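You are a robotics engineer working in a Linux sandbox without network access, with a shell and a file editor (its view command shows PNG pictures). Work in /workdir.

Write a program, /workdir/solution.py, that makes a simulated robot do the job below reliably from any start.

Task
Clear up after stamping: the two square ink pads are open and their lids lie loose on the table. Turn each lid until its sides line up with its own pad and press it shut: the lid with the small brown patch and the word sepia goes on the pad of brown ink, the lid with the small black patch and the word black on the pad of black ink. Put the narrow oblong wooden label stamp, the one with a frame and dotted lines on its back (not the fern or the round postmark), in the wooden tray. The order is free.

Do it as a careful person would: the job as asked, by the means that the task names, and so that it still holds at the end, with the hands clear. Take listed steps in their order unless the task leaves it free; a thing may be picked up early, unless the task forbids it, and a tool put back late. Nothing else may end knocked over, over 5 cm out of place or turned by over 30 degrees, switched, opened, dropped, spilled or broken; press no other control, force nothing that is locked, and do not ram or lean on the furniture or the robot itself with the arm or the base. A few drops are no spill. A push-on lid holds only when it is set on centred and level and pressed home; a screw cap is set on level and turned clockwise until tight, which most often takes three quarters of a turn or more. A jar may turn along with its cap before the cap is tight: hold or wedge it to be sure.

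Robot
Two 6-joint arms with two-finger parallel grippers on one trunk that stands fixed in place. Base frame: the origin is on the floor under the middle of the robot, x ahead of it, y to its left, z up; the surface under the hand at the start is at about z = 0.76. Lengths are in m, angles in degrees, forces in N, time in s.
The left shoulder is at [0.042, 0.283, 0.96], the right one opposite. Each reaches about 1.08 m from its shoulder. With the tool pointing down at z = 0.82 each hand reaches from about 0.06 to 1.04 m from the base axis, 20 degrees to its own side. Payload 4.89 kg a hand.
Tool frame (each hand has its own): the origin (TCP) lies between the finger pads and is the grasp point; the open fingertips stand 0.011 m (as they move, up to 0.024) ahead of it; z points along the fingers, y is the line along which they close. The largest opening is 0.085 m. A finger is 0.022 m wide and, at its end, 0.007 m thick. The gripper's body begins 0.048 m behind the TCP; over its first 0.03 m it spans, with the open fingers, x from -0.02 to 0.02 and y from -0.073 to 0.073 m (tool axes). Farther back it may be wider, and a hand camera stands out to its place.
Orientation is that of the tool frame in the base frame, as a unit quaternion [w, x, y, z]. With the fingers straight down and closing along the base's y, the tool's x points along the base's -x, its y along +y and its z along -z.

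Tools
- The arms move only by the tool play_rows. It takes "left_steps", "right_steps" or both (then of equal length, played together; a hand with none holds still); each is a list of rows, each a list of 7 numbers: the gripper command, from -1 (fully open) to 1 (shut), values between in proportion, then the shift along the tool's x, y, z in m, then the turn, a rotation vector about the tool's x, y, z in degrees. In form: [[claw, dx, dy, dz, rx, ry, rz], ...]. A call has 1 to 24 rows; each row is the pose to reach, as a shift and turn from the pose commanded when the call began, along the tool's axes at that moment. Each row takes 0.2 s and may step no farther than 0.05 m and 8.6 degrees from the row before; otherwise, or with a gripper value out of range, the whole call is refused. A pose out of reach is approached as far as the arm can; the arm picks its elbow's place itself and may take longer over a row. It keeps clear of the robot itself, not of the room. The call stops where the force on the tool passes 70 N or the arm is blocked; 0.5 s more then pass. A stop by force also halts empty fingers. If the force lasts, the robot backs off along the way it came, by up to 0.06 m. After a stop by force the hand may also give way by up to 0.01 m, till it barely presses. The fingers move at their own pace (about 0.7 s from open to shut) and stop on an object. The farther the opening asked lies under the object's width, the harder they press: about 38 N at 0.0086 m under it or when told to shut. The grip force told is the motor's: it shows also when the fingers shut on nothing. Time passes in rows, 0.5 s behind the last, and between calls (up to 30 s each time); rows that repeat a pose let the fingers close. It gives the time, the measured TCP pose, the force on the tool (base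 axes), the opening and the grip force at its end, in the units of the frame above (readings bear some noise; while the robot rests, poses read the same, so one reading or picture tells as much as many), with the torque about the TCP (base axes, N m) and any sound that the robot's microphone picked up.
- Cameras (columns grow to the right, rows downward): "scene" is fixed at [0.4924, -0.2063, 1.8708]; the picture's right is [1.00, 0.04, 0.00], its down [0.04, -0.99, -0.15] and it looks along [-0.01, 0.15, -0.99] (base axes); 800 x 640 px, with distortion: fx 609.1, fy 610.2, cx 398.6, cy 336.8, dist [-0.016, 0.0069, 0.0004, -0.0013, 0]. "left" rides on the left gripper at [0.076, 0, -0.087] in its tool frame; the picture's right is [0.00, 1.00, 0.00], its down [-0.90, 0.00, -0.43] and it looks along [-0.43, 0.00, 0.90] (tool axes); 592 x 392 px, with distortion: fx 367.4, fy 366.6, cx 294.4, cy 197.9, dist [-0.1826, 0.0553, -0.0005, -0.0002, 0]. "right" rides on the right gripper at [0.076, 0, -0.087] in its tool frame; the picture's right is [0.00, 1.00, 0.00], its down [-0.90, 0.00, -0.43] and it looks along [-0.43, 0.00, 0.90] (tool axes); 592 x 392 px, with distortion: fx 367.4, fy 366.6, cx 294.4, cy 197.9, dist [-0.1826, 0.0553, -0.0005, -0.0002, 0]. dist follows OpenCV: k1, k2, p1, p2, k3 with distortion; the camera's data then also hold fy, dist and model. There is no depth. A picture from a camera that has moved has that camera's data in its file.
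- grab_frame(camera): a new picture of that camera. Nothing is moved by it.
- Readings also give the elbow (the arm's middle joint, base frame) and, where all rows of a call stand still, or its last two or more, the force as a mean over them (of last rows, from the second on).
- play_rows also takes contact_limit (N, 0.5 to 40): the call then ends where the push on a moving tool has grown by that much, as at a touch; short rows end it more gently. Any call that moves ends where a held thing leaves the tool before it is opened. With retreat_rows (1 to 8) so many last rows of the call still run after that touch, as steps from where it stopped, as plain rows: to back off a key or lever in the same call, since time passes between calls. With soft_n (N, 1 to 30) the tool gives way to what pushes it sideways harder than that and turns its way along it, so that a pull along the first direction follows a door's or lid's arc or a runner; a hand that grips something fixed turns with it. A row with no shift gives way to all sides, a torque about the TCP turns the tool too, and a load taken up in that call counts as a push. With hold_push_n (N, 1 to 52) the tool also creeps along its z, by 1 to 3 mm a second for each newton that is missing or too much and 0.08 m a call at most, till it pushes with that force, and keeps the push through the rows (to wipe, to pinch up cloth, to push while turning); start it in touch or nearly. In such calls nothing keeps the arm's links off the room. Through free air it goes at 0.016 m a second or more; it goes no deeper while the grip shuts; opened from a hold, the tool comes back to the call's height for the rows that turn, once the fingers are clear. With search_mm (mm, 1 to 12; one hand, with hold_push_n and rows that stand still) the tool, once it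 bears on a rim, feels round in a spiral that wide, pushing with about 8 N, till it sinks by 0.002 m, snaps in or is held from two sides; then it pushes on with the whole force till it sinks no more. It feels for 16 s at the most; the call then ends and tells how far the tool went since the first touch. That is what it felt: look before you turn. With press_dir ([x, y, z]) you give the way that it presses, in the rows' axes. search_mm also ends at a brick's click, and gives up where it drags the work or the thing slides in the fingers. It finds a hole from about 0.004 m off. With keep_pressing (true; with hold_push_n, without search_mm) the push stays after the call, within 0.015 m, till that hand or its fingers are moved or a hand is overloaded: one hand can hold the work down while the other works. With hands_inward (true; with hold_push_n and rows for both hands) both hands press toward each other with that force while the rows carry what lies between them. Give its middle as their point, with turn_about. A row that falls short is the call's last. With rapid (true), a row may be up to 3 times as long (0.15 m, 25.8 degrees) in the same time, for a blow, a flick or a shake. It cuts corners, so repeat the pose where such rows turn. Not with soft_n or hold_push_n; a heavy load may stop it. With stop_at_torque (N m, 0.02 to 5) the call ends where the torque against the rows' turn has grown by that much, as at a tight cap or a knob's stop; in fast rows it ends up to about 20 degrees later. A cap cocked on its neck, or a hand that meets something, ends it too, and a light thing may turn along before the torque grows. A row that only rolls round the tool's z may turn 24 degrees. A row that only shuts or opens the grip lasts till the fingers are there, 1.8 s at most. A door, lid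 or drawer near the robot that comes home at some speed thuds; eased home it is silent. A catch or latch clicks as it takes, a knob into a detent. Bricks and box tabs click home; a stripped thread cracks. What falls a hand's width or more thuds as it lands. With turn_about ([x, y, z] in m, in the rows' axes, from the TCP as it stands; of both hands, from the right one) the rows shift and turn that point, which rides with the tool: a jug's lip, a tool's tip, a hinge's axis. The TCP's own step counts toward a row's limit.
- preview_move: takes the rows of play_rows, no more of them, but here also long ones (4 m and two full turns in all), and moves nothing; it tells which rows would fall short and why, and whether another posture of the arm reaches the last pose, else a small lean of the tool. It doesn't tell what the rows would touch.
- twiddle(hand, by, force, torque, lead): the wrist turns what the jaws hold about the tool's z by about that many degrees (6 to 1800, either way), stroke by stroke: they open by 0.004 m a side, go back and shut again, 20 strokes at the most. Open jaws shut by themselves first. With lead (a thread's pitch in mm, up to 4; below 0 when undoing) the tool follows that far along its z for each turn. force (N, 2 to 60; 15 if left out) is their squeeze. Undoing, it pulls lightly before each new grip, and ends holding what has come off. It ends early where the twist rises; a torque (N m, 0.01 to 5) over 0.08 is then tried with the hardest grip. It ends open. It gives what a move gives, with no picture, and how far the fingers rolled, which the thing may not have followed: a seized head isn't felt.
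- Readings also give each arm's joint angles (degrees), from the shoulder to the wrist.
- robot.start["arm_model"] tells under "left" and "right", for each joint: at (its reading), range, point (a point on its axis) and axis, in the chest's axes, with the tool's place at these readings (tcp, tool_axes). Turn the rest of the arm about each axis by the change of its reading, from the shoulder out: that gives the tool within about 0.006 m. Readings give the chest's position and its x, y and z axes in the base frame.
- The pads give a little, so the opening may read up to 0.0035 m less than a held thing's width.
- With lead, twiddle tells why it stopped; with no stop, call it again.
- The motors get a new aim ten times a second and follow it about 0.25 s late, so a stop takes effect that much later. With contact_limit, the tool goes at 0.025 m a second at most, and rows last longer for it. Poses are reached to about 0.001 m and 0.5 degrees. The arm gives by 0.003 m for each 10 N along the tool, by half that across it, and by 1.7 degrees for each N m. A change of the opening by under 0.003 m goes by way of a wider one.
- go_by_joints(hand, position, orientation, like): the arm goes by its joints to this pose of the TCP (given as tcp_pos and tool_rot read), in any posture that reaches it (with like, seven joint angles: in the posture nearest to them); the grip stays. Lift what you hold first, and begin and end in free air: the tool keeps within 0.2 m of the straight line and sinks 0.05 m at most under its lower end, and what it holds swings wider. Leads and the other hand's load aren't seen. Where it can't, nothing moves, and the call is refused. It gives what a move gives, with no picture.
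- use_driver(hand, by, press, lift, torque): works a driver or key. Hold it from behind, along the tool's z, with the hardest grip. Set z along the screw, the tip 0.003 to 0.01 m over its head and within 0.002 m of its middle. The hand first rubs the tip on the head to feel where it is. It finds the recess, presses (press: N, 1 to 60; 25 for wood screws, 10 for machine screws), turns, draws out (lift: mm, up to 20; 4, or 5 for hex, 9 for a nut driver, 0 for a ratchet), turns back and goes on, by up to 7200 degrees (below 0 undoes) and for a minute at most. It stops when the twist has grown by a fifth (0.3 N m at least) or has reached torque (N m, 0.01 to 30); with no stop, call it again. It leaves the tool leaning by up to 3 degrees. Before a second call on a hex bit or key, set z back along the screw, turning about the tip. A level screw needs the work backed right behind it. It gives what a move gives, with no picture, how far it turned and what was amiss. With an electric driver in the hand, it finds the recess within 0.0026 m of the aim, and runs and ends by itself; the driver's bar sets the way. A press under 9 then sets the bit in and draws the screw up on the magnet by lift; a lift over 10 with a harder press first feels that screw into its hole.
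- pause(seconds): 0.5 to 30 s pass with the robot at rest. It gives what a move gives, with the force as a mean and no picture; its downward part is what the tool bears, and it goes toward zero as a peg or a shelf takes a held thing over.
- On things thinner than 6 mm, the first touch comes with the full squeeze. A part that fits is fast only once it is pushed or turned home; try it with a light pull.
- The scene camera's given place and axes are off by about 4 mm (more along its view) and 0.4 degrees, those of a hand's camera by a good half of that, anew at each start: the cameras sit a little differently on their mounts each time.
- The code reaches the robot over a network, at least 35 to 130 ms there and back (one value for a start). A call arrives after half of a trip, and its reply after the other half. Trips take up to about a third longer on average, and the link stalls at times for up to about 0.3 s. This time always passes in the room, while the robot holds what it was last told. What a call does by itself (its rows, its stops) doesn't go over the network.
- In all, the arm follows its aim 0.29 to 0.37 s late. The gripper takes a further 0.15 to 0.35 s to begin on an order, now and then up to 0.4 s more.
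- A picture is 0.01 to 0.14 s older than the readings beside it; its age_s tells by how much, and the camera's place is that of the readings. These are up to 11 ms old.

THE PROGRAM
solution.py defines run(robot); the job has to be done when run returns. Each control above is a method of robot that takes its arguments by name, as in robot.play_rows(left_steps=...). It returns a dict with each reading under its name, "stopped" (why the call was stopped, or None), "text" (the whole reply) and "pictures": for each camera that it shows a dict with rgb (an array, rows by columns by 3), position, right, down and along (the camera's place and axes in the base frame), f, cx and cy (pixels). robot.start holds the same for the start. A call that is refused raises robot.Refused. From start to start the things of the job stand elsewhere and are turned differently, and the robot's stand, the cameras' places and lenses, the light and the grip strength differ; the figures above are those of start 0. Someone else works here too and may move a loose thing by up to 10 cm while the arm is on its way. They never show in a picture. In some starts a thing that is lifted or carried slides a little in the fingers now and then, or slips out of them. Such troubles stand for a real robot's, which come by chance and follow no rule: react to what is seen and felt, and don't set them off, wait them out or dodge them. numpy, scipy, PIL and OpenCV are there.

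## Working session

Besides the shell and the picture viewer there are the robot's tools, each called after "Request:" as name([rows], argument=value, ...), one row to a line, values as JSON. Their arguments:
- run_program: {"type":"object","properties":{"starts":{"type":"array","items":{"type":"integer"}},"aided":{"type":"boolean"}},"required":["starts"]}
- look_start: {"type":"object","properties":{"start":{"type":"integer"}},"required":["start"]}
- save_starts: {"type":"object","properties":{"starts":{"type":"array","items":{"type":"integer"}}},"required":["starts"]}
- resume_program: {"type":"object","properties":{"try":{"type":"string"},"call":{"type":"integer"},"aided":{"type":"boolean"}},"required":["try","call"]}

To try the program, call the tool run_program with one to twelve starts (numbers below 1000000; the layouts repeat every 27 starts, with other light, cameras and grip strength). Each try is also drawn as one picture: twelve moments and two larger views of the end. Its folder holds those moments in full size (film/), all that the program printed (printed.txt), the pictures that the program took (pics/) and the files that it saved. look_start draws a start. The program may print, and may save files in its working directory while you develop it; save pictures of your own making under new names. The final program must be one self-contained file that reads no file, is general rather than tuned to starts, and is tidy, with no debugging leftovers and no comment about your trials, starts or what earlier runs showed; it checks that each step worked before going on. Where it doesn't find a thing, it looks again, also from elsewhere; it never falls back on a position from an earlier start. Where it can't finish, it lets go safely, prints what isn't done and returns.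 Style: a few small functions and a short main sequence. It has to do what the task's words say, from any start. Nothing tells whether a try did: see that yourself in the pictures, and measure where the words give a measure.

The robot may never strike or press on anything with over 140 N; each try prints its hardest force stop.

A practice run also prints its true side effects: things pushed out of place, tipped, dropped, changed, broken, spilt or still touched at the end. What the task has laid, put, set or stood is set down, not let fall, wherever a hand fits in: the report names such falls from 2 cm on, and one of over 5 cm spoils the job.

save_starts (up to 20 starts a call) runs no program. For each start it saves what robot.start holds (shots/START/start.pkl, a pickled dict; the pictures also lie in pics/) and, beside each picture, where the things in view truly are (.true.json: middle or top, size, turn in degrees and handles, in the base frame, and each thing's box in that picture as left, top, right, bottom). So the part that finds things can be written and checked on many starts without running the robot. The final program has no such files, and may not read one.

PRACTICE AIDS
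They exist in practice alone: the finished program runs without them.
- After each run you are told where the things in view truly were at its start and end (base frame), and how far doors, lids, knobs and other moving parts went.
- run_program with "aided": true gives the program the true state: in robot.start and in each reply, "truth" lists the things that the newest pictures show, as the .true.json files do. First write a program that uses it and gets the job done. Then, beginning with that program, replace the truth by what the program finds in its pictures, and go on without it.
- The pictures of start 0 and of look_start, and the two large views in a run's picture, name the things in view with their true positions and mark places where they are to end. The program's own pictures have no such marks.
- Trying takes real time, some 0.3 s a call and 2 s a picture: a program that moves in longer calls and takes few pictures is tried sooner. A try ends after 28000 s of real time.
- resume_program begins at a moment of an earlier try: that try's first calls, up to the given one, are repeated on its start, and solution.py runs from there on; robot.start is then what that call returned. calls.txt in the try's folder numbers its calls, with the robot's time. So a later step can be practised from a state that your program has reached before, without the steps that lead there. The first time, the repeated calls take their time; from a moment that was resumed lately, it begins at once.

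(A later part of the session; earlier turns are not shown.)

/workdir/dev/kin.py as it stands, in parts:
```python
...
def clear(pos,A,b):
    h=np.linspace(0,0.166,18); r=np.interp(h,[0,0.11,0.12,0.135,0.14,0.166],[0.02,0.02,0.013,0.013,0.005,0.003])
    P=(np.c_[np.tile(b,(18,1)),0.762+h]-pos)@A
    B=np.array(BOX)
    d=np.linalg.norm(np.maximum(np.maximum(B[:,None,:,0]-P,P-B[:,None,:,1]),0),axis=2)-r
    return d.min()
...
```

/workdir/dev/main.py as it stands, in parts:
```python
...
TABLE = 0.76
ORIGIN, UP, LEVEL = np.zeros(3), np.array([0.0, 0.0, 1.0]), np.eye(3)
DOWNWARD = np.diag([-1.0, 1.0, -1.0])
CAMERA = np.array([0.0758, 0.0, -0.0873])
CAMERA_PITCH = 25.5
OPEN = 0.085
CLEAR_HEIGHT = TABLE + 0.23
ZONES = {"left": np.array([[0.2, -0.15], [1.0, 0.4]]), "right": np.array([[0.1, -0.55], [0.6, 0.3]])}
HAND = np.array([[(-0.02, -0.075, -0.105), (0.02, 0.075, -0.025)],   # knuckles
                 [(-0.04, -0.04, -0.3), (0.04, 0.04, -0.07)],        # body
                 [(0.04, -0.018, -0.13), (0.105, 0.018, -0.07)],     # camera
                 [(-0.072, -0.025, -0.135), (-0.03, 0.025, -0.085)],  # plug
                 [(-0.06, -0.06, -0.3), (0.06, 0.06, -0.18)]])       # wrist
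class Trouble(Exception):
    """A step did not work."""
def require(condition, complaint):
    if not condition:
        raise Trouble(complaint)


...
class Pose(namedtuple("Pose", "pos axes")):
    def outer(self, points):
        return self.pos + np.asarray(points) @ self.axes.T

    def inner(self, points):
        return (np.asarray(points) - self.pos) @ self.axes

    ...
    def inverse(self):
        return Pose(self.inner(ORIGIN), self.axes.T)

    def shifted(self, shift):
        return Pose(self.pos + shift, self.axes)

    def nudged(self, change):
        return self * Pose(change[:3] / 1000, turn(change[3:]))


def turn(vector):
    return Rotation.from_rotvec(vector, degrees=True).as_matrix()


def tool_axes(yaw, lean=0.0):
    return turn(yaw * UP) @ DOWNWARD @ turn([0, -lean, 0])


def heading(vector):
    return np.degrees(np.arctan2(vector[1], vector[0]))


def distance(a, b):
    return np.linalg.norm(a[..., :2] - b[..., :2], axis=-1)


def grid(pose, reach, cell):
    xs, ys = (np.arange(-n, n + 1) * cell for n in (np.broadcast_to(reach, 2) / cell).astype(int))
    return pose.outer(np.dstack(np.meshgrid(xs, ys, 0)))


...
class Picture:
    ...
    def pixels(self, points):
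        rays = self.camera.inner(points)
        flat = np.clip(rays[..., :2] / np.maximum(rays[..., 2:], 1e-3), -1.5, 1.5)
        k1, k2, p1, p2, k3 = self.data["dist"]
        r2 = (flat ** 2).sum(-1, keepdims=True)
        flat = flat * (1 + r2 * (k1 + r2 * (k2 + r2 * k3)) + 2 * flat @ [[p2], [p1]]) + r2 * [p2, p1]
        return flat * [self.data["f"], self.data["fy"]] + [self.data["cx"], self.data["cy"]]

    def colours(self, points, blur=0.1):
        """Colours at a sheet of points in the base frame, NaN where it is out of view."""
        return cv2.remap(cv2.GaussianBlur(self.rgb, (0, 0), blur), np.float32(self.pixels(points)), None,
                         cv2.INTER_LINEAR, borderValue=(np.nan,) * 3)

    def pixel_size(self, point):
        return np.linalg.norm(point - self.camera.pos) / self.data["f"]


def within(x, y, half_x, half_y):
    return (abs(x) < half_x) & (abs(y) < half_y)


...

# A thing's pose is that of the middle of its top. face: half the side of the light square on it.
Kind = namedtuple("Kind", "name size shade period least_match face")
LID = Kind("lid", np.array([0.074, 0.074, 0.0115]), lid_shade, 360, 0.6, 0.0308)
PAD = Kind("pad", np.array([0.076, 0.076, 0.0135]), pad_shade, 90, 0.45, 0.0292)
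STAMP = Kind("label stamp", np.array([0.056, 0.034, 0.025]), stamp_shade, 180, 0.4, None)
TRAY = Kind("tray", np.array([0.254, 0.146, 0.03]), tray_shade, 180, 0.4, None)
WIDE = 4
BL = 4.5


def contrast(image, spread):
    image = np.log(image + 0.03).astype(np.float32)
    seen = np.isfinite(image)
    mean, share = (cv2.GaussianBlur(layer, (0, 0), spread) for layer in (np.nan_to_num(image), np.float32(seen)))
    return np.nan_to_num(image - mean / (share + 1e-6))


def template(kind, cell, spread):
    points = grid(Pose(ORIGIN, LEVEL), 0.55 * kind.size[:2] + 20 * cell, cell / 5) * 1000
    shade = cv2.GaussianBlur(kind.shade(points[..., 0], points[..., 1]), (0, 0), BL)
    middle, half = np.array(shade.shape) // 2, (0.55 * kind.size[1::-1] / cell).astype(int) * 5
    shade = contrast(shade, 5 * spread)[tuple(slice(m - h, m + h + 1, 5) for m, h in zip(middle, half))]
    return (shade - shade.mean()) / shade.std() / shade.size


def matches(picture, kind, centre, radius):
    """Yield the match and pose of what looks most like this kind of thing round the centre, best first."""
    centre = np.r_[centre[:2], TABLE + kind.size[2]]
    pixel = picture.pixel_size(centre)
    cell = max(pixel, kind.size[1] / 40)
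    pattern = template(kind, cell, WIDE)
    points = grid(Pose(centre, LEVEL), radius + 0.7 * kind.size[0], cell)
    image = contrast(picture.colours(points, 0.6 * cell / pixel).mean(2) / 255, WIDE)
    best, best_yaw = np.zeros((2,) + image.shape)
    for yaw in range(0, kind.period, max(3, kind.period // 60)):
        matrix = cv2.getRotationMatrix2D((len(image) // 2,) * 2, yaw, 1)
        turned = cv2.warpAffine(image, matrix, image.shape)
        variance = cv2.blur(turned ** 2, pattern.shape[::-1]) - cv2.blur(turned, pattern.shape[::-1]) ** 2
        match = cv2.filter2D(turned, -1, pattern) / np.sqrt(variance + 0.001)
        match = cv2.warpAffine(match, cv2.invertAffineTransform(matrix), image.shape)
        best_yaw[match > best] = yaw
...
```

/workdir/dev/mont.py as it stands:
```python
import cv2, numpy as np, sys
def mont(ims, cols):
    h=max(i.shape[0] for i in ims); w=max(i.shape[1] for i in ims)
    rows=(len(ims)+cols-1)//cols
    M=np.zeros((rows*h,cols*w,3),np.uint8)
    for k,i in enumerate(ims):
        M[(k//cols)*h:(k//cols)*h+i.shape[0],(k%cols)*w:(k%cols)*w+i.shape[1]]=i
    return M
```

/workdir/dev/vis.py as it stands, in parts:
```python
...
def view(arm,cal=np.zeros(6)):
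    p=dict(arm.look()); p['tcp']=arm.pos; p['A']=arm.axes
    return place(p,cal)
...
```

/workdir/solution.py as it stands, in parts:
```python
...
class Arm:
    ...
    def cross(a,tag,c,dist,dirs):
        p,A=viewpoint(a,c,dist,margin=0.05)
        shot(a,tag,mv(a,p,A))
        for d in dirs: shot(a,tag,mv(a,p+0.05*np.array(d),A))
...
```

```bash
cd /workdir/dev; python - <<'E'
s=open('main.py').read()
s=s[:s.index("# A thing's pose is that")]
s+='''# A thing's pose is that of the middle of its top. face: half the side of the light square on it.
Kind = namedtuple("Kind", "name size shade period least_match face")
LID = Kind("lid", np.array([0.074, 0.074, 0.0115]), lid_shade, 360, 0.6, 0.0308)
PAD = Kind("pad", np.array([0.076, 0.076, 0.0145]), pad_shade, 90, 0.5, 0.0292)
STAMP = Kind("label stamp", np.array([0.056, 0.034, 0.025]), stamp_shade, 180, 0.52, None)
TRAY = Kind("tray", np.array([0.254, 0.146, 0.03]), tray_shade, 180, 0.38, None)
SHUT_LID_OVER_PAD, TRAY_FLOOR = 0.0045, 0.004
SLIDE, SLIDE_AND_RISE, FREE = [0, 1, 5], [0, 1, 2, 5], [0, 1, 2, 3, 4, 5]
SIDES = np.repeat([[1, 0, 0], [0, 1, 0], [-1, 0, 0], [0, -1, 0]], 24, axis=0)


def contrast(image, spread):
    image = np.float32(np.log(image + 0.03))
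    mean, share = (cv2.GaussianBlur(np.float32(layer), (0, 0), spread)
                   for layer in (np.nan_to_num(image), np.isfinite(image)))
    return np.nan_to_num(image - mean / (share + 1e-6))


def template(kind, cell):
    points = grid(Pose(ORIGIN, LEVEL), 0.55 * kind.size[:2] + 10 * cell, cell / 5) * 1000
    shade = contrast(cv2.GaussianBlur(kind.shade(points[..., 0], points[..., 1]), (0, 0), 4.5), 20)
    middle, half = np.array(shade.shape) // 2, (0.55 * kind.size[1::-1] / cell).astype(int) * 5
    shade = shade[tuple(slice(m - h, m + h + 1, 5) for m, h in zip(middle, half))]
    return (shade - shade.mean()) / shade.std() / shade.size


def matches(picture, kind, centre, radius):
    """Yield the match and pose of what looks most like this kind of thing round the centre, best first."""
    centre = np.r_[centre[:2], TABLE + kind.size[2]]
    pixel = picture.pixel_size(centre)
    cell = max(pixel, kind.size[1] / 40)
    pattern = template(kind, cell)
    points = grid(Pose(centre, LEVEL), radius + 0.7 * kind.size[0], cell)
    image = contrast(picture.colours(points, 0.6 * cell / pixel).mean(2) / 255, 4)
    best, best_yaw = np.zeros((2,) + image.shape)
    for yaw in range(0, kind.period, max(3, kind.period // 60)):
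        matrix = cv2.getRotationMatrix2D((len(image) // 2,) * 2, yaw, 1)
        turned = cv2.warpAffine(image, matrix, image.shape)
        variance = cv2.blur(turned ** 2, pattern.shape[::-1]) - cv2.blur(turned, pattern.shape[::-1]) ** 2
        match = cv2.filter2D(turned, -1, pattern) / np.sqrt(variance + 0.001)
        match = cv2.warpAffine(match, cv2.invertAffineTransform(matrix), image.shape)
        best_yaw[match > best] = yaw
        best = np.maximum(best, match)
    best[distance(points, centre) > radius] = 0
    while best.any():
        at = np.unravel_index(best.argmax(), best.shape)
        yield best[at], Pose(points[at], turn(best_yaw[at] * UP))
        best[distance(points, points[at]) < 0.8 * kind.size[1]] = 0


def edge_rays(picture, kind, pose, reach):
    """Camera rays to where the light square falls off to its dark rim, and the side that each lies on."""
    steps, step = np.linspace(-reach, reach, 61, retstep=True)
    outline = kind.face * (SIDES + np.cross(UP, SIDES) * np.tile(np.linspace(-0.8, 0.8, 24), 4)[:, None])
    shades = picture.colours(pose.outer(outline[:, None] + SIDES[:, None] * steps[:, None])).mean(2)
    seen, pixel = np.isfinite(shades).all(1), picture.pixel_size(pose.pos)
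    fall = -gaussian_filter1d(shades[seen], 0.7 * pixel / step, order=1, mode="nearest")
    at_peak = abs(steps - steps[fall.argmax(1), None]) < 2.5 * pixel
    weights = at_peak * np.maximum(fall - 0.5 * fall.max(1, keepdims=True), 1e-6)
    edge = outline[seen] + SIDES[seen] * (weights @ steps / weights.sum(1))[:, None]
    return picture.camera.inner(pose.outer(edge)), SIDES[seen]


def edge_errors(kind, camera, rays, sides):
    """How far the rays miss the square's sides, in mm; the camera's pose is given in the thing's frame."""
    rays = rays @ camera.axes.T
    return 1000 * (((camera.pos - rays * camera.pos[2] / rays[:, 2:]) * sides).sum(1) - kind.face)


def fit(picture, kind, pose, freedom):
    """The exact pose of a lid or pad that lies about at this pose, or None if it is not there."""
    spread = np.eye(6)[freedom]
    for reach in (0.007, 0.003, 0.002):
        rays, sides = edge_rays(picture, kind, pose, reach)
        if len(rays) < 40:
            return None
        result = least_squares(
            lambda change: edge_errors(kind, pose.nudged(change @ spread).inverse() * picture.camera, rays, sides),
            np.zeros(len(freedom)), loss="cauchy", f_scale=0.3)
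        pose = pose.nudged(result.x @ spread)
    log("fit", kind.name, pose, len(rays), np.mean(abs(result.fun) < 0.5), np.median(abs(result.fun)))
    return pose if np.mean(abs(result.fun) < 0.5) > 0.7 else None


def ink_of(picture, kind, pose):
    """The ink on a pad's cushion or a lid's patch, or None if this is no such thing."""
    def colour(x, y, reach):
        return np.median(picture.colours(grid(Pose(pose.outer([x, y, 0]), pose.axes), reach, 0.0005)), axis=(0, 1))

    middle, rim = colour(0, 0, 0.02), np.median([colour(*0.0338 * side[:2], 0.001) for side in SIDES[::24]], axis=0)
    ink, neutral = (colour(-0.0126, 0.022, 0.002), middle) if kind is LID else (middle, rim)
    log("ink", kind.name, middle, rim, ink, ink[0] / ink[1] / (neutral[0] / neutral[1]))
    if (middle[1] > 100) != (kind is LID):
        return None
    return "brown" if ink[0] / ink[1] > 1.13 * neutral[0] / neutral[1] else "black"


def heights(picture, other, points, cell):
    """Heights over the table by stereo. The rows of points run from the first camera toward the other."""
    images = [view.colours(points) for view in (picture, other)]
    seen = cv2.erode(np.uint8(np.isfinite(images[0] + images[1]).all(2)), np.ones((9, 9)))
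    matcher = cv2.StereoSGBM_create(minDisparity=-4, numDisparities=48, blockSize=5, P1=600, P2=3600, preFilterCap=31,
                                    disp12MaxDiff=1, uniquenessRatio=10, speckleWindowSize=80, speckleRange=1,
                                    mode=cv2.STEREO_SGBM_MODE_HH)
    shift = matcher.compute(*(np.uint8(15.9 * np.sqrt(np.nan_to_num(image))) for image in images)) / 16 * cell
    height = (picture.camera.pos[2] - TABLE) * shift / (distance(picture.camera.pos, other.camera.pos) + shift)
    return np.where(seen & (shift > -4 * cell), height, np.nan)


def raised_points(before, picture, after, centre, cell=0.0012):
    """Points that stand over the table as seen both with the picture before and the one after."""
    points = grid(Pose(centre, turn(heading(after.camera.pos - before.camera.pos) * UP)), (0.3, 0.26), cell)
    ahead, behind = heights(picture, after, points, cell), heights(picture, before, points[:, ::-1], cell)[:, ::-1]
    height = np.where(abs(ahead - behind) < 0.008, (ahead + behind) / 2, np.nan)
    raised = cv2.erode(np.uint8(height > 0.007), np.ones((3, 3))) > 0
    share = height[raised][:, None] / (picture.camera.pos[2] - TABLE)
    return points[raised] + share * (picture.camera.pos - points[raised])


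# The arm

class Arm:
    def __init__(self, robot, side):
        self.robot, self.side, self.zone = robot, side, ZONES[side]
        self.base = np.array(robot.start["chest position"]) + robot.start["arm_model"][side]["point"][0]
        self.claw, self.mount_error, self.last_seen = -1.0, np.zeros(6), {}
        self.read(robot.start)

    def read(self, reply):
        axes = Rotation.from_quat(np.roll(reply[self.side + "_tool_rot"], -1)).as_matrix()
        self.pose, self.gap = Pose(np.array(reply[self.side + "_tcp_pos"]), axes), reply[self.side + "_finger_gap"]
        return reply

    def posture(self, pose):
        """How far the arm is stretched, its swing about its base and the roll of its wrist."""
        wrist = pose.outer(-0.242 * UP) - self.base
        swing = heading(wrist) + np.sign(self.base[1]) * np.degrees(np.arcsin(min(1, 0.134 / np.hypot(*wrist[:2]))))
        ahead, aside, _ = turn(swing * UP).T
        link = np.cross(pose.axes[:, 2], aside)
        forearm_end = wrist - 0.1 * link / np.linalg.norm(link)
        return np.hypot(forearm_end @ ahead, forearm_end[2]), swing, heading(-link @ pose.axes)

    def reaches(self, pose):
        span, _, roll = self.posture(pose)
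        return 0.17 < span < 0.805 and abs(roll) < 168

    def coordinates(self, pose):
        _, swing, roll = self.posture(pose)
        angles = Rotation.from_matrix(pose.axes @ DOWNWARD).as_euler("ZYX", degrees=True)
        angles[0] += 360 * np.round((swing + roll - angles[0]) / 360)
        return np.r_[pose.pos, angles]

    def path(self, start, goal, step=0.03):
        """Poses along a straight line that turn the wrist the way round that it can go."""
        start, goal = self.coordinates(start), self.coordinates(goal)
        count = int(max(np.linalg.norm((goal - start)[:3]) / step, abs(goal - start)[3:].sum() / 7)) + 2
        return [Pose(row[:3], Rotation.from_euler("ZYX", row[3:], degrees=True).as_matrix() @ DOWNWARD)
                for row in np.linspace(start, goal, count)[1:]]

    def play(self, poses, **options):
        steps = [self.pose.inverse() * pose for pose in poses]
        rows = [[self.claw, *step.pos.tolist(), *Rotation.from_matrix(step.axes).as_rotvec(degrees=True).tolist()]
                for step in steps]
        return self.read(self.robot.play_rows(**{self.side + "_steps": rows}, **options))

    def move(self, *goals):
        for goal in goals:
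            for _ in range(3):
                poses = self.path(self.pose, goal) + [goal]
                for first in range(0, len(poses), 24):
                    stopped = self.play(poses[first:first + 24])["stopped"]
                    require(not stopped, f"the arm was stopped: {stopped}")
                miss = np.linalg.norm(self.pose.pos - goal.pos)
                if miss < 0.0015:
                    break
            require(miss < 0.01, "the arm could not get there")

    def feel(self, goal, force):
        """Move a short way gently, and stop at a touch."""
        return self.play(self.path(self.pose, goal, 0.003)[-23:] + [goal], contact_limit=force)

    def grip(self, opening):
        self.claw = 1 - 2 * opening / OPEN
        self.play([self.pose] * 2)

    def holds_something(self):
        return self.claw == 1 and self.gap > 0.01

    def look(self):
        picture = Picture(self.robot.grab_frame(camera=self.side)["pictures"][self.side], self.pose.outer(CAMERA))
        picture.camera = picture.camera.nudged(self.mount_error)
        return picture


# Looking

def aim(axes, target, height=0.4, pitch=19.5):
    """The tool pose that has the camera so high over the target and sees it so many degrees off the tool's axis."""
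    ray = axes @ turn([0, -pitch, 0])[:, 2]
    return Pose(target + height * ray / ray[2] - axes @ CAMERA, axes)


def viewing_axes(arm, *targets):
    """The tool orientation within reach that looks down on all the targets most steeply."""
    roll = arm.posture(arm.pose)[2]

    def cost(option):
        yaw, lean = option
        return abs(lean + 19.5) + 0.1 * abs(arm.posture(aim(tool_axes(yaw, lean), targets[0]))[2] - roll)

    for option in sorted(itertools.product(range(-180, 180, 15), range(-50, 21, 10)), key=cost):
        if all(arm.reaches(aim(tool_axes(*option), target)) for target in targets):
            return tool_axes(*option)
    raise Trouble("the camera cannot be brought there")


def spot(arm, kind, ink, place):
    """Look down on a place and return the thing's pose if it lies near."""
    place = np.r_[place[:2], TABLE]
    arm.move(aim(viewing_axes(arm, place), place))
    picture = arm.look()
    for match, pose in matches(picture, kind, place, 0.15):
        log("match", kind.name, match, pose)
        if match < kind.least_match:
            return None
        if ink:
            pose = fit(picture, kind, pose, SLIDE_AND_RISE if kind is LID else SLIDE)
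        if pose and (not ink or ink_of(picture, kind, pose) == ink):
            return pose


def places(arm, kind, ink):
    """Where to look: where the thing was last, where the scene camera suggests, then all over the arm's zone."""
    if (kind.name, ink) in arm.last_seen:
        yield arm.last_seen[kind.name, ink]
    low, high = arm.zone
    scene = Picture(arm.robot.grab_frame(camera="scene")["pictures"]["scene"])
    guesses = (pose.pos for _, pose in matches(scene, kind, (low + high) / 2, distance(low, high) / 2))
    yield from itertools.islice((at for at in guesses if np.all((low < at[:2]) & (at[:2] < high))), 3)
    yield from map(np.array, itertools.product(*np.linspace(low + 0.1, high - 0.1, 4).T))


def find(arm, kind, ink=None):
    for place in places(arm, kind, ink):
        pose = spot(arm, kind, ink, place)
        if pose and distance(pose.pos, place) > 0.06:
            pose = spot(arm, kind, ink, pose.pos)
        if pose:
            arm.last_seen[kind.name, ink] = pose.pos
            return pose
    raise Trouble(f"the {kind.name} was not found")


def calibrate(arm, lid):
    """Find how the hand's camera sits on its mount by looking at one lid from several sides."""
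    views = []
    for yaw, lean, height in ((-90, -40, 0.3), (-90, -20, 0.5), (0, 0, 0.33), (0, -40, 0.3), (90, -20, 0.5),
                              (90, -40, 0.3), (90, 0, 0.33)):
        goal = aim(tool_axes(yaw, lean), lid.pos, height)
        if arm.reaches(goal):
            arm.move(goal)
            picture = arm.look()
            seen = fit(picture, LID, lid, SLIDE_AND_RISE)
            require(seen, "the lid was lost from sight")
            views.append((picture, *edge_rays(picture, LID, seen, 0.003)))

    def errors(x):
        mount, pose, glare = x[:6], lid.nudged(x[6:12]), x[12]
        return np.concatenate([mount / [3, 3, 3, 0.3, 0.3, 0.3]] + [
            5 * edge_errors(LID, pose.inverse() * picture.camera.nudged(mount), rays, sides)
            - 5000 * glare * picture.pixel_size(lid.pos) for picture, rays, sides in views])

    result = least_squares(errors, np.zeros(13), loss="soft_l1")
    log("calibrated", result.x, lid.nudged(result.x[6:12]), np.median(abs(result.fun)) / 5)
    require(np.median(abs(result.fun)) < 1.5, "the views of the lid disagree")
    arm.mount_error = result.x[:6]


def scan(arm, start, end):
    """Points on all that stands on the table along the way between two places."""
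    step = 0.05 * turn(heading(end - start) * UP)[:, 0]
    stops = [np.r_[start[:2], TABLE] + k * step for k in range(-1, int(distance(start, end) / 0.05) + 3)]
    axes, pictures = viewing_axes(arm, *stops), []
    for stop in stops:
        arm.move(aim(axes, stop))
        pictures.append(arm.look())
        pictures[-1].rgb[235:, :190] = pictures[-1].rgb[235:, -190:] = np.nan  # the fingers
    tops = np.concatenate([raised_points(*pictures[k - 1:k + 2], stops[k]) for k in range(1, len(stops) - 1)])
    cells, counts = np.unique(np.round(tops / 0.005), axis=0, return_counts=True)
    return cells[counts > 5] * 0.005


# Planning

def grasp(kind, quarter, lean, offset):
    """The tool's pose in the thing's frame, and the thing's width between the fingers."""
    width, axes = kind.size[1 - quarter % 2], tool_axes(90 * quarter, lean)
    depth = min(kind.size[2] - 0.0015, 0.018) - 0.011 * abs(np.sin(np.radians(lean)))
    tips = offset * kind.size[1] * tool_axes(90 * quarter)[:, 0] - depth * UP
    return Pose(tips - np.interp(width, *FINGERTIPS) * axes[:, 2], axes), width


def backed(pose, height):
    """The pose drawn back along the tool's axis till it is at least this high."""
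    return pose.shifted(pose.axes[:, 2] * max(0, height - pose.pos[2]) / pose.axes[2, 2])


def without(cloud, kind, pose):
    points = pose.inner(cloud)
    return cloud[~(within(points[:, 0], points[:, 1], *kind.size[:2] / 2 + 0.01) & (points[:, 2] < 0.012))]


def clearance(cloud, pose, boxes):
    points = pose.inner(cloud[distance(cloud, pose.pos) < 0.3])[:, None]
    outside = np.maximum(np.maximum(boxes[:, 0] - points, points - boxes[:, 1]), 0)
    return np.sqrt((outside ** 2).sum(2).min(initial=1.0))


def room(arm, cloud, poses, kind, hold, width):
    """How much room the hand and its load have at these poses; below zero if one is out of reach."""
    if not all(map(arm.reaches, poses)):
        return -1.0
    spread, tips = min(OPEN, width + PLAY) / 2 + 0.011, np.interp(width, *FINGERTIPS)
    hand = np.r_[HAND, [[(-0.011, -spread, -0.025), (0.011, spread, tips)]]]
    load = np.array([[kind.size * (-0.5, -0.5, -1), kind.size * (0.5, 0.5, 0)]])
    return min(min(clearance(cloud, pose, hand), clearance(cloud, pose * hold.inverse(), load) + 0.005)
               for pose in poses)


def approach(arm, goal):
    hover = goal.shifted(HOVER * UP)
    return [goal, hover] + arm.path(hover, backed(hover, CLEAR_HEIGHT), 0.05)


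def plan(arm, cloud, kind, source, targets):
    """Choose a hold that is clear both where the thing lies and where it goes, and its pose there."""
    options = []
    for lean, offset in itertools.product(range(-40, 21, 5), (-0.2, 0, 0.2)):
        grasps = [grasp(kind, quarter, lean, offset) for quarter in range(4)]
        (take_room, _, hold, width), (put_room, target, put, _) = (
            max(((room(arm, cloud, approach(arm, place * g[0]), kind, *g), place, *g)
                 for place in spots for g in grasps), key=lambda o: min(o[0], 0.02) - 0.01 * o[3])
            for spots in ([source], targets))
        merit = min(take_room, 0.012) + min(put_room, 0.02) - 0.0002 * abs(lean + 3) - 0.005 * abs(offset)
        if min(take_room, put_room) > 0:
            options.append((merit, hold, width, Pose(target.pos, (target * put * hold.inverse()).axes),
                            (lean, offset, take_room, put_room)))
    require(options, f"there is no room for the hand at the {kind.name} or where it goes")
    log("plan", len(options), max(options, key=lambda option: option[0])[4])
    return max(options, key=lambda option: option[0])[1:4]


# Handling

class Transfer:
    """One try at taking a thing from where it lies to one of its target poses."""

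    def __init__(self, arm, kind, source, targets):
        self.arm, self.kind, self.source = arm, kind, source
        tops = scan(arm, source.pos, targets[0].pos)
        for pose in [source] + targets:
            tops = without(tops, kind, pose)
        self.cloud = np.concatenate([(tops - drop * UP)[tops[:, 2] - drop > TABLE] for drop in np.arange(0, 0.2, 0.02)])
        self.hold, self.width, self.target = plan(arm, self.cloud, kind, source, targets)

    def pick(self):
        arm, kind = self.arm, self.kind
        hover = (self.source * self.hold).shifted(HOVER * UP)
        arm.move(backed(hover, CLEAR_HEIGHT))
        arm.grip(min(OPEN, self.width + PLAY))
        arm.move(hover)
        self.source = confirm(arm.look(), kind, self.source)
        goal = self.source * self.hold
        arm.move(goal.shifted(HOVER * UP))
        require(not arm.feel(goal, 8)["stopped"], f"the fingers met something beside the {kind.name}")
        arm.grip(0)
        require(abs(arm.gap - self.width) < 0.005, f"the fingers missed the {kind.name}")

    def carry(self, goal):
        """Go to the tool pose at the lowest height at which the way is clear."""
        arm, start = self.arm, self.arm.pose.shifted(HOVER * UP)
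        for height in np.linspace(TABLE + 0.06, CLEAR_HEIGHT, 6):
            way = [backed(start, height), backed(goal, height)]
            if room(arm, self.cloud, arm.path(*way), self.kind, self.hold, self.width) > 0.015:
                break
        log("carry", height)
        arm.move(start, *way, goal)
        require(arm.holds_something(), f"the {self.kind.name} slipped out of the fingers")

    def set_down(self, pose):
        goal = pose * self.hold
        self.carry(goal.shifted(HOVER * UP))
        touched = self.arm.feel(goal.shifted(-0.008 * UP), 5)["stopped"]
        log("set down", touched, self.arm.pose.pos - goal.pos)
        require(touched and self.arm.pose.pos[2] < goal.pos[2] + 0.012, f"the {self.kind.name} did not come to rest")

    def measure_hold(self):
        picture = self.arm.look()
        lid = fit(picture, LID, self.arm.pose * self.hold.inverse(), FREE)
        require(lid, "the lid sits badly in the fingers")
        log("hold change", self.hold * self.arm.pose.inverse() * lid)
        self.hold = lid.inverse() * self.arm.pose
        return picture, lid

    def press_shut(self):
        arm = self.arm
        self.carry(aim((self.target * self.hold).axes, self.target.pos, 0.19, 8))
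        picture, lid = self.measure_hold()
        corners = lid.outer(list(itertools.product((-0.038, 0.038), (-0.038, 0.038), (0, -LID.size[2]))))
        picture.rgb[max(0, int(picture.pixels(corners)[:, 1].min())):] = np.nan
        pad = fit(picture, PAD, self.target.shifted(-SHUT_LID_OVER_PAD * UP), SLIDE)
        require(pad, "the pad has been moved")
        shut = pad.shifted(SHUT_LID_OVER_PAD * UP)
        arm.move((shut * self.hold).shifted(HOVER * UP))
        self.measure_hold()
        goal = shut * self.hold
        arm.move(goal.shifted(0.012 * UP))
        reply = arm.feel(goal.shifted(-0.007 * UP), 14)
        log("pressed", reply["stopped"], reply.get("heard"), arm.pose.pos - goal.pos, reply[arm.side + "_ft_force"])
        require("snap" in str(reply.get("heard")), "the lid did not snap shut")

    def let_go(self):
        arm = self.arm
        arm.grip(min(OPEN, self.width + PLAY))
        above = arm.pose.shifted(HOVER * UP)
        arm.move(above, backed(above, CLEAR_HEIGHT))
        arm.grip(OPEN)

    def run(self, deliver):
        """Pick the thing up and deliver it; if that fails, put it back."""
        try:
            self.pick()
            try:
                deliver()
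            except Trouble:
                if self.arm.holds_something():
                    self.set_down(self.source)
                raise
        finally:
            self.let_go()


def confirm(picture, kind, pose):
    """The pose of the thing under the hand, which must still lie where it was seen."""
    if kind.face:
        seen = fit(picture, kind, pose, FREE)
    else:
        match, found = next(matches(picture, kind, pose.pos, 0.01), (0, pose))
        log("confirm", match, found)
        lined_up = abs(found.axes[:, 0] @ pose.axes[:, 0]) > 0.98
        seen = Pose(found.pos, pose.axes) if match > kind.least_match and lined_up else None
    require(seen, f"the {kind.name} has been moved")
    return seen


# The job

def stow_stamp(arm):
    tray, stamp = find(arm, TRAY), find(arm, STAMP)
    floor = tray.shifted((TRAY_FLOOR + STAMP.size[2] - TRAY.size[2]) * UP)
    if not within(*tray.inner(stamp.pos)[:2], *TRAY.size[:2] / 2 - 0.02):
        transfer = Transfer(arm, STAMP, stamp, [floor.shifted(x * tray.axes[:, 0]) for x in (0, -0.05, 0.05)])
        transfer.run(lambda: transfer.set_down(transfer.target))
        arm.last_seen[STAMP.name, None] = transfer.target.pos
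        tray, stamp = find(arm, TRAY), find(arm, STAMP)
        require(within(*tray.inner(stamp.pos)[:2], *TRAY.size[:2] / 2 - 0.02), "the stamp lies outside the tray")


def shut_pad(arm, ink):
    if not arm.mount_error.any():
        calibrate(arm, find(arm, LID, ink))
    pad, lid = find(arm, PAD, ink), find(arm, LID, ink)
    transfer = Transfer(arm, LID, lid, [pad.shifted(SHUT_LID_OVER_PAD * UP)])
    transfer.run(transfer.press_shut)
    arm.last_seen[LID.name, ink] = pad.pos
    require(distance(find(arm, LID, ink).pos, pad.pos) < 0.01, "the lid is not on its pad")


def park(arm):
    arm.move(backed(arm.pose, CLEAR_HEIGHT), Pose(np.r_[0.45, arm.base[1], TABLE + 0.34], tool_axes(0)))


def attempt(job, description):
    for _ in range(5):
        try:
            return job()
        except Trouble as trouble:
            complaint = trouble
            log("TROUBLE", trouble)
    print(f"Not done: {description} ({complaint}).")


def run(robot):
    left, right = Arm(robot, "left"), Arm(robot, "right")
    attempt(lambda: park(left), "moving the left arm aside")
    attempt(lambda: stow_stamp(right), "putting the label stamp in the tray")
    attempt(lambda: park(right), "moving the right arm aside")
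    attempt(lambda: shut_pad(left, "black"), "shutting the pad of black ink")
    attempt(lambda: shut_pad(left, "brown"), "shutting the pad of brown ink")
    attempt(lambda: park(left), "moving the left arm aside")
'''
s=s.replace("CAMERA_PITCH = 25.5\nOPEN = 0.085\n","OPEN, PLAY, HOVER = 0.085, 0.022, 0.03\nFINGERTIPS = (0.034, 0.05, 0.074, 0.085), (0.0235, 0.0212, 0.0152, 0.011)  # opening, reach past the TCP\n")
open('main.py','w').write(s)
E
cat > dbg.py <<'E'


import pickle, time, zlib, traceback
LOG=[]; ROBOT=None
def fmt(a):
    if isinstance(a,Pose):
        e=Rotation.from_matrix(a.axes).as_euler('ZYX',degrees=True); return '(%.4f %.4f %.4f | %.1f %.1f %.1f)'%(*a.pos,*e)
    if isinstance(a,np.ndarray): return np.array2string(a,precision=4,suppress_small=True,max_line_width=200)
    if isinstance(a,(float,np.floating)): return '%.3f'%a
    if isinstance(a,tuple): return '('+' '.join(map(fmt,a))+')'
    return str(a)
def log(*a):
    line=f'[{len(ROBOT.calls) if ROBOT else 0}] '+' '.join(map(fmt,a)); LOG.append(line)
    if ROBOT is None or getattr(ROBOT.robot,'verbose',False) or a[0] in ('TROUBLE','CRASH'): print(line[:260])
class Recorder:
    def __init__(s,robot): s.robot=robot; s.start=robot.start; s.calls=[]; s.Refused=robot.Refused
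    def __getattr__(s,name):
        def call(**k):
            r=getattr(s.robot,name)(**k); s.calls.append((name,k,dict(r)))
            if name!='grab_frame' and (r.get('stopped') or r.get('heard')): log('reply',r.get('stopped'),r.get('heard'))
            return r
        return call
_run=run
def run(robot):
    global ROBOT
    ROBOT=Recorder(robot); t0=time.time()
    try: _run(ROBOT)
    except Exception: log('CRASH'); print(traceback.format_exc()[-900:])
    log('end',time.time()-t0,time.process_time())
    if not getattr(robot,'verbose',False):
        open('log.txt','w').write('\n'.join(LOG)+'\n'); pickle.dump((dict(robot.start),ROBOT.calls),open('rec.pkl','wb'))
E
cat > build.sh <<'E'
cd /workdir/dev; cat main.py dbg.py > ../solution.py; python -c "import ast;ast.parse(open('../solution.py').read())"
E
sh build.sh; wc -l main.py; df -h /workdir | tail -1
```

```text
626 main.py
/dev/vda        252G  1.8G   80G   3% /
```

Request:
run_program(starts=[0])

```text
start 0: the program ran to its end; ended at 604 s after 414 calls; force stops 0; side effects: none; picture: runs/009_start0/film.png
truly, at the start (base frame, m): label rubber stamp middle [0.332, -0.13, 0.772], turned 1.0 degrees; paper tray top [0.355, -0.319, 0.764], turned -142.0 degrees; ink pad middle [0.919, 0.118, 0.769], turned -92.0 degrees; ink pad middle [0.875, 0.013, 0.769], turned 98.0 degrees; heat tool power key middle [0.648, -0.38, 0.805], slid to -0.0 (shut 0.0, open 0.002); music paper slip middle [0.585, -0.19, 0.763]; dotted paper strip middle [0.669, 0.241, 0.763]; heat tool middle [0.656, -0.38, 0.782], turned 180.0 degrees; ink pad lid middle [0.56, 0.1, 0.768], turned -55.0 degrees; felt pen middle [0.602, -0.106, 0.77], turned 87.0 degrees; catalogue page middle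 [0.741, 0.249, 0.763]; pen cap middle [0.666, -0.11, 0.768], turned 87.0 degrees; mechanical pencil middle [0.648, -0.095, 0.768], turned -5.0 degrees; scoring stylus middle [0.676, 0.031, 0.767], turned -167.0 degrees; bone folder middle [0.614, -0.035, 0.765], turned -155.0 degrees; ink pad lid middle [0.4, 0.07, 0.766], turned -125.0 degrees
truly, at the end (base frame, m): label rubber stamp middle [0.357, -0.322, 0.776], turned -54.0 degrees; paper tray top [0.355, -0.319, 0.764], turned -142.0 degrees; ink pad middle [0.92, 0.118, 0.769], turned -91.0 degrees; ink pad middle [0.875, 0.012, 0.769], turned 98.0 degrees; heat tool power key middle [0.648, -0.38, 0.805], slid to -0.0 (shut 0.0, open 0.002); wooden tray middle [0.355, -0.319, 0.771], turned -142.0 degrees; mug middle [0.6, -0.56, 0.807], turned 110.0 degrees; heat tool middle [0.656, -0.38, 0.782], turned 180.0 degrees; floral pocket blank middle [0.6, 0.585, 0.762]; music paper slip middle [0.585, -0.19, 0.763]; dotted paper strip middle [0.669, 0.241, 0.763]
truly, parts that move: heat tool power key slides from 0 (shut) to 2 (open) mm: -0 at the start, -0 to -0 on the way, -0 at the end; binder clip jaw turns from 0 (shut) to 30 (open) degrees: -0 at the start, -0 to -0 on the way, -0 at the end
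00 0.0781 0.7745 | 12.0 0.0 0.0)
[338] match pad 0.425 (0.7019 0.0788 0.7745 | 12.0 0.0 0.0)
[340] match pad 0.432 (0.8102 0.3380 0.7745 | 0.0 0.0 0.0)
[343] match pad 0.855 (0.8753 0.0127 0.7745 | 9.0 0.0 0.0)
[343] fit pad (0.8758 0.0129 0.7745 | 7.8 0.0 0.0) 96 1.000 0.089
[343] ink pad [105.9102  75.8555  70.1211] [22.7461 19.0215 20.9121] [105.9102  75.8555  70.1211] 1.168
[343] match pad 0.409 (0.8563 0.0773 0.7745 | 6.0 0.0 0.0)
[345] match pad 0.856 (0.8753 0.0135 0.7745 | 9.0 0.0 0.0)
[345] fit pad (0.8746 0.0129 0.7745 | 7.7 0.0 0.0) 96 1.000 0.044
[345] ink pad [111.0752  79.6992  73.8125] [29.395  25.5234 27.6777] [111.0752  79.6992  73.8125] 1.210
[345] match pad 0.409 (0.9380 0.0515 0.7745 | 0.0 0.0 0.0)
[348] match pad 0.433 (0.9228 0.1852 0.7745 | 0.0 0.0 0.0)
[350] match pad 0.433 (0.8278 0.3399 0.7745 | 87.0 0.0 0.0)
[350] TROUBLE the pad was not found
Not done: shutting the pad of black ink (the pad was not found).
[353] match pad 0.885 (0.8755 0.0129 0.7745 | 9.0 0.0 0.0)
[353] fit pad (0.8750 0.0124 0.7745 | 7.7 0.0 0.0) 96 1.000 0.051
[353] ink pad [101.4619  72.5     66.9883] [23.1367 19.2559 20.8291] [101.4619  72.5     66.9883] 1.165
[357] match lid 0.837 (0.4010 0.0703 0.7715 | -126.0 0.0 0.0)
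[357] fit lid (0.4001 0.0702 0.7765 | -125.6 0.0 0.0) 96 1.000 0.052
[357] ink lid [160.7939 142.375  135.6113] [27.4634 21.0166 20.0288] [95.2734 69.0547 62.3887] 1.222
[386] plan 18 (-10 0 0.015 0.005)
[391] fit lid (0.3998 0.0696 0.7728 | -125.5 0.3 0.1) 96 1.000 0.025
[394] carry 0.820
[400] fit lid (0.8664 0.0757 0.8644 | 6.8 -0.3 -0.0) 96 1.000 0.022
[400] hold change (0.0006 0.0008 0.0010 | -0.7 -0.3 -0.1)
[400] fit pad (0.8748 0.0123 0.7745 | 7.7 0.0 0.0) 96 1.000 0.020
[402] fit lid (0.8746 0.0127 0.8094 | 7.8 0.0 -0.3) 96 1.000 0.022
[402] hold change (0.0001 -0.0000 0.0000 | -0.1 0.0 -0.0)
[404] reply stopped in row 8 (left hand): the force on the tool changed by as much as was asked; the commanded pose now lies on the row's line, as far along as the tool got snap
[404] pressed stopped in row 8 (left hand): the force on the tool changed by as much as was asked; the commanded pose now lies on the row's line, as far along as the tool got snap [0.0006 0.0002 0.0025] [-1.2, 0.4, 0.4]
[411] match lid 0.813 (0.8750 0.0124 0.7715 | 6.0 0.0 0.0)
[411] fit lid (0.8749 0.0125 0.7846 | 7.7 0.0 0.0) 96 1.000 0.071
[411] ink lid [186.4102 166.3213 159.8047] [29.7344 24.25   25.5127] [105.1797  76.5156  70.3281] 1.226
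[414] end 793.146 111.292
```

```bash
cd /workdir; sed -i "s/getattr(ROBOT.robot,'verbose',False)/VERBOSE/; s/getattr(robot,'verbose',False)/VERBOSE/; s/^LOG=\[\]; ROBOT=None/LOG=[]; ROBOT=None; VERBOSE=False/" dev/dbg.py; ls runs/009_start0; head -62 runs/009_start0/printed.txt | cut -c1-230
```

```text
calls.txt
film
film.png
pics
printed.txt
solution.py
[7] match tray 0.546 (0.3573 -0.3221 0.7900 | 126.0 0.0 0.0)
[11] match label stamp 0.754 (0.3327 -0.1316 0.7850 | 0.0 0.0 0.0)
[27] plan 39 (-5 0 0.016 0.015)
[32] confirm 0.683 (0.3310 -0.1308 0.7850 | 0.0 0.0 0.0)
[36] carry 0.820
[41] reply stopped in row 12 (right hand): the force on the tool changed by as much as was asked; the commanded pose now lies on the row's line, as far along as the tool got None
[41] set down stopped in row 12 (right hand): the force on the tool changed by as much as was asked; the commanded pose now lies on the row's line, as far along as the tool got [-0.0007 -0.0004  0.0016]
[48] match tray 0.527 (0.3573 -0.3185 0.7900 | 129.0 0.0 0.0)
[50] match label stamp 0.598 (0.3563 -0.3221 0.7850 | 126.0 0.0 0.0)
[56] match lid 0.869 (0.5601 0.0969 0.7715 | -54.0 0.0 0.0)
[56] fit lid (0.5607 0.0960 0.7750 | -54.9 0.0 0.0) 96 1.000 0.037
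[56] ink lid [195.9326 175.0117 168.2422] [33.4902 26.6719 28.4688] [88.3516 77.125  77.1455] 1.023
[58] fit lid (0.5581 0.0974 0.7722 | -54.9 0.0 0.0) 96 1.000 0.034
[61] fit lid (0.5584 0.0964 0.7781 | -54.8 0.0 0.0) 96 1.000 0.050
[64] fit lid (0.5626 0.0975 0.7753 | -54.8 0.0 0.0) 96 1.000 0.034
[67] fit lid (0.5625 0.0976 0.7725 | -54.8 0.0 0.0) 96 1.000 0.032
[70] fit lid (0.5624 0.1031 0.7780 | -54.9 0.0 0.0) 96 1.000 0.041
[72] fit lid (0.5623 0.1022 0.7720 | -54.9 0.0 0.0) 96 1.000 0.032
[75] fit lid (0.5625 0.1021 0.7755 | -54.8 0.0 0.0) 96 1.000 0.037
[75] calibrated [ 2.572  -1.0986 -3.3817  0.2135 -0.1328  0.7309 -3.4248  1.9008 -1.349  -0.0141  0.1928 -0.6608  0.3295] (0.5603 0.0999 0.7736 | -55.6 0.2 -0.0) 0.100
[79] match pad 0.924 (0.9192 0.1174 0.7745 | 0.0 0.0 0.0)
[79] fit pad (0.9192 0.1175 0.7745 | -2.0 0.0 0.0) 96 0.990 0.071
[79] ink pad [60.3262 53.6777 55.3125] [18.834  15.4805 16.5811] [60.3262 53.6777 55.3125] 0.924
[81] match lid 0.821 (0.5589 0.1015 0.7715 | -54.0 0.0 0.0)
[81] fit lid (0.5601 0.1000 0.7781 | -55.5 0.0 0.0) 96 1.000 0.037
[81] ink lid [209.1641 186.9463 180.7109] [37.9795 32.0596 32.3291] [89.7656 77.709  79.709 ] 1.032
[110] plan 1 (20 0 0.026 0.000)
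[115] fit lid (0.5597 0.1002 0.7744 | -55.4 -0.1 0.2) 96 1.000 0.027
[118] carry 0.820
[125] fit lid (0.9247 0.1167 0.9047 | -2.0 0.3 -0.1) 96 1.000 0.031
[125] hold change (0.0010 -0.0005 0.0004 | -0.4 0.3 -0.2)
[125] fit pad (0.9192 0.1178 0.7745 | -1.9 0.0 0.0) 96 1.000 0.052
[127] fit lid (0.9189 0.1182 0.8093 | -2.0 -0.1 -0.1) 96 1.000 0.032
[127] hold change (0.0001 0.0000 0.0002 | -0.0 -0.1 0.0)
[129] reply stopped in row 8 (left hand): the force on the tool changed by as much as was asked; the commanded pose now lies on the row's line, as far along as the tool got snap
[129] pressed stopped in row 8 (left hand): the force on the tool changed by as much as was asked; the commanded pose now lies on the row's line, as far along as the tool got snap [ 0.0003 -0.0005  0.0025] [0.3, -0.1, 1.2]
[136] TROUBLE the arm could not get there
[138] match pad 0.808 (0.8736 0.0149 0.7745 | 9.0 0.0 0.0)
[138] fit pad (0.8736 0.0125 0.7745 | 7.6 0.0 0.0) 96 1.000 0.054
[138] ink pad [104.6348  74.9473  69.2461] [33.8438 29.5547 32.2109] [104.6348  74.9473  69.2461] 1.219
[138] match pad 0.423 (0.9249 0.1859 0.7745 | 87.0 0.0 0.0)
[142] match pad 0.899 (0.8755 0.0129 0.7745 | 9.0 0.0 0.0)
[142] fit pad (0.8751 0.0123 0.7745 | 7.7 0.0 0.0) 96 1.000 0.058
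[142] ink pad [101.375   72.375   67.0391] [22.9609 19.1904 20.582 ] [101.375   72.375   67.0391] 1.171
[142] match pad 0.424 (0.8546 0.1193 0.7745 | 0.0 0.0 0.0)
[145] match pad 0.570 (0.4005 0.0699 0.7745 | 54.0 0.0 0.0)
[145] fit pad (0.4000 0.0719 0.7745 | 54.4 0.0 0.0) 96 0.500 0.731
[145] match pad 0.409 (0.3473 0.1117 0.7745 | 54.0 0.0 0.0)
[147] match pad 0.430 (0.6988 0.0775 0.7745 | 12.0 0.0 0.0)
[149] match pad 0.442 (0.3627 0.0127 0.7745 | 54.0 0.0 0.0)
[151] match pad 0.514 (0.3988 0.0705 0.7745 | 54.0 0.0 0.0)
[151] fit pad (0.3998 0.0716 0.7745 | 54.3 0.0 0.0) 96 0.500 0.746
[151] match pad 0.416 (0.3608 0.0154 0.7745 | 54.0 0.0 0.0)
[154] match pad 0.452 (0.3969 0.0731 0.7745 | 54.0 0.0 0.0)
[156] match pad 0.419 (0.2658 0.3950 0.7745 | 0.0 0.0 0.0)
[159] match pad 0.418 (0.4563 0.0298 0.7745 | 54.0 0.0 0.0)
[162] match pad 0.519 (0.4012 0.0705 0.7745 | 54.0 0.0 0.0)
[162] fit pad (0.4009 0.0685 0.7745 | 54.5 0.0 0.0) 96 0.500 0.716
[162] match pad 0.442 (0.6292 0.0610 0.7745 | 12.0 0.0 0.0)
[164] match pad 0.536 (0.3993 0.0731 0.7745 | 54.0 0.0 0.0)
[164] fit pad (0.3993 0.0739 0.7745 | 54.3 0.0 0.0) 96 0.500 0.708
[164] match pad 0.420 (0.4373 0.1282 0.7745 | 54.0 0.0 0.0)
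```

```bash
cd /workdir/dev; ls ../runs/009_start0/pics | grep png | head -60 | tr '\n' ' '; cat > t3.py <<'E'
import numpy as np, cv2, json, glob, sys
import main as M
from mont import mont
def show(tops,c=(0.65,0.05),half=(0.5,0.35),res=0.00125,bg=None):
    W,H=int(2*half[0]/res),int(2*half[1]/res); im=np.full((H,W,3),40,np.uint8) if bg is None else bg
    for p in tops[np.argsort(tops[:,2])]:
        col=cv2.applyColorMap(np.uint8([[np.sqrt(np.clip((p[2]-0.76)/0.17,0,1))*255]]),cv2.COLORMAP_TURBO)[0,0].tolist()
        u,v=int((p[0]-c[0]+half[0])/res),int((c[1]+half[1]-p[1])/res); cv2.rectangle(im,(u-1,v-1),(u+1,v+1),col,-1)
    return im
E

```

```text
000_left.png 000_right.png 000_scene.png 004_scene.png 008_right.png 009_scene.png 013_right.png 015_right.png 019_right.png 021_right.png 023_right.png 027_right.png 029_right.png 031_right.png 037_right.png 058_right.png 060_right.png 066_scene.png 069_left.png 071_left.png 075_left.png 079_left.png 082_left.png 086_left.png 088_left.png 092_left.png 093_scene.png 096_left.png 099_left.png 102_left.png 104_left.png 106_left.png 110_left.png 112_left.png 114_left.png 117_left.png 121_left.png 125_left.png 127_left.png 131_left.png 137_left.png 149_left.png 151_left.png 163_left.png 164_scene.png 167_left.png 170_left.png 173_left.png 175_left.png 177_left.png 180_left.png 182_left.png 186_left.png 189_left.png 191_left.png 194_left.png 197_left.png 200_left.png 203_left.png 206_left.png 
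```

```bash
cd /workdir/dev; sed -n 126,138p ../runs/009_start0/calls.txt | tr '\n' ';'; cat > t4.py <<'E'
from t3 import *
def P(f):
    d=json.load(open(f[:-4]+'.json')); d['rgb']=cv2.imread(f)[...,::-1].copy(); return M.Picture(d)
fs=sorted(glob.glob('../runs/009_start0/pics/*_left.png'))
for f in fs[8:28]: p=P(f); print(f[-12:],p.camera.pos,p.camera.axes[:,2])
pics=[P(f) for f in fs if 102<=int(f[-12:-9])<=131]
for p in pics: p.rgb[235:, :190] = p.rgb[235:, -190:] = np.nan
stops=[np.array([0.56+0.05*k,0.1,0.76]) for k in range(-1,len(pics)-1)]
tops=np.concatenate([M.raised_points(*pics[k-1:k+2],stops[k]) for k in range(1,len(pics)-1)])
cells,counts=np.unique(np.round(tops/0.005),axis=0,return_counts=True)
cv2.imwrite('m0.png',mont([show(cells[counts>5]*0.005,(0.8,0.05),(0.35,0.3)),np.nan_to_num(pics[-3].rgb).astype(np.uint8)[...,::-1]],2))
E
python t4.py
```

```text
126 205.5 s play_rows;127 205.6 s grab_frame;128 206.8 s play_rows;129 209.0 s play_rows;130 210.5 s play_rows;131 211.8 s play_rows;132 214.1 s play_rows;133 215.2 s play_rows;134 218.5 s play_rows;135 219.6 s play_rows;136 220.8 s play_rows;137 223.4 s play_rows;138 223.5 s grab_frame;092_left.png [ 0.5619 -0.0199  1.1052] [-2.000e-04  4.314e-01 -9.021e-01]
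096_left.png [0.9074 0.1331 1.1612] [-0.0212  0.0908 -0.9956]
099_left.png [0.5599 0.1007 1.1611] [-0.0209  0.0907 -0.9957]
102_left.png [0.474  0.1627 1.1601] [ 0.0398 -0.0668 -0.997 ]
104_left.png [0.5252 0.1644 1.1597] [ 0.0323 -0.0671 -0.9973]
106_left.png [0.5735 0.1682 1.1609] [ 0.0411 -0.0669 -0.997 ]
110_left.png [0.6237 0.1691 1.1602] [ 0.041  -0.0664 -0.997 ]
112_left.png [0.6744 0.1717 1.1595] [ 0.0405 -0.0666 -0.997 ]
114_left.png [0.7226 0.1735 1.16  ] [ 0.0409 -0.0661 -0.997 ]
117_left.png [0.7734 0.1784 1.1603] [ 0.0378 -0.0738 -0.9966]
121_left.png [0.8223 0.1792 1.1605] [ 0.044  -0.0649 -0.9969]
125_left.png [0.874  0.1825 1.1601] [ 0.0368 -0.0736 -0.9966]
127_left.png [0.9233 0.1846 1.1594] [ 0.0406 -0.0642 -0.9971]
131_left.png [0.9728 0.1867 1.1608] [ 0.0414 -0.0731 -0.9964]
137_left.png [0.5016 0.1884 0.8727] [ 0.4021 -0.585  -0.7043]
149_left.png [0.8182 0.1213 0.969 ] [ 0.7128 -0.0198 -0.7011]
151_left.png [0.8118 0.1225 0.8729] [ 0.7182 -0.0197 -0.6956]
163_left.png [0.919  0.1234 1.16  ] [-0.028   0.0868 -0.9958]
167_left.png [0.8649 0.0293 1.16  ] [-0.02    0.0874 -0.9959]
170_left.png [0.3938 0.0821 1.161 ] [-0.024   0.0929 -0.9954]
```

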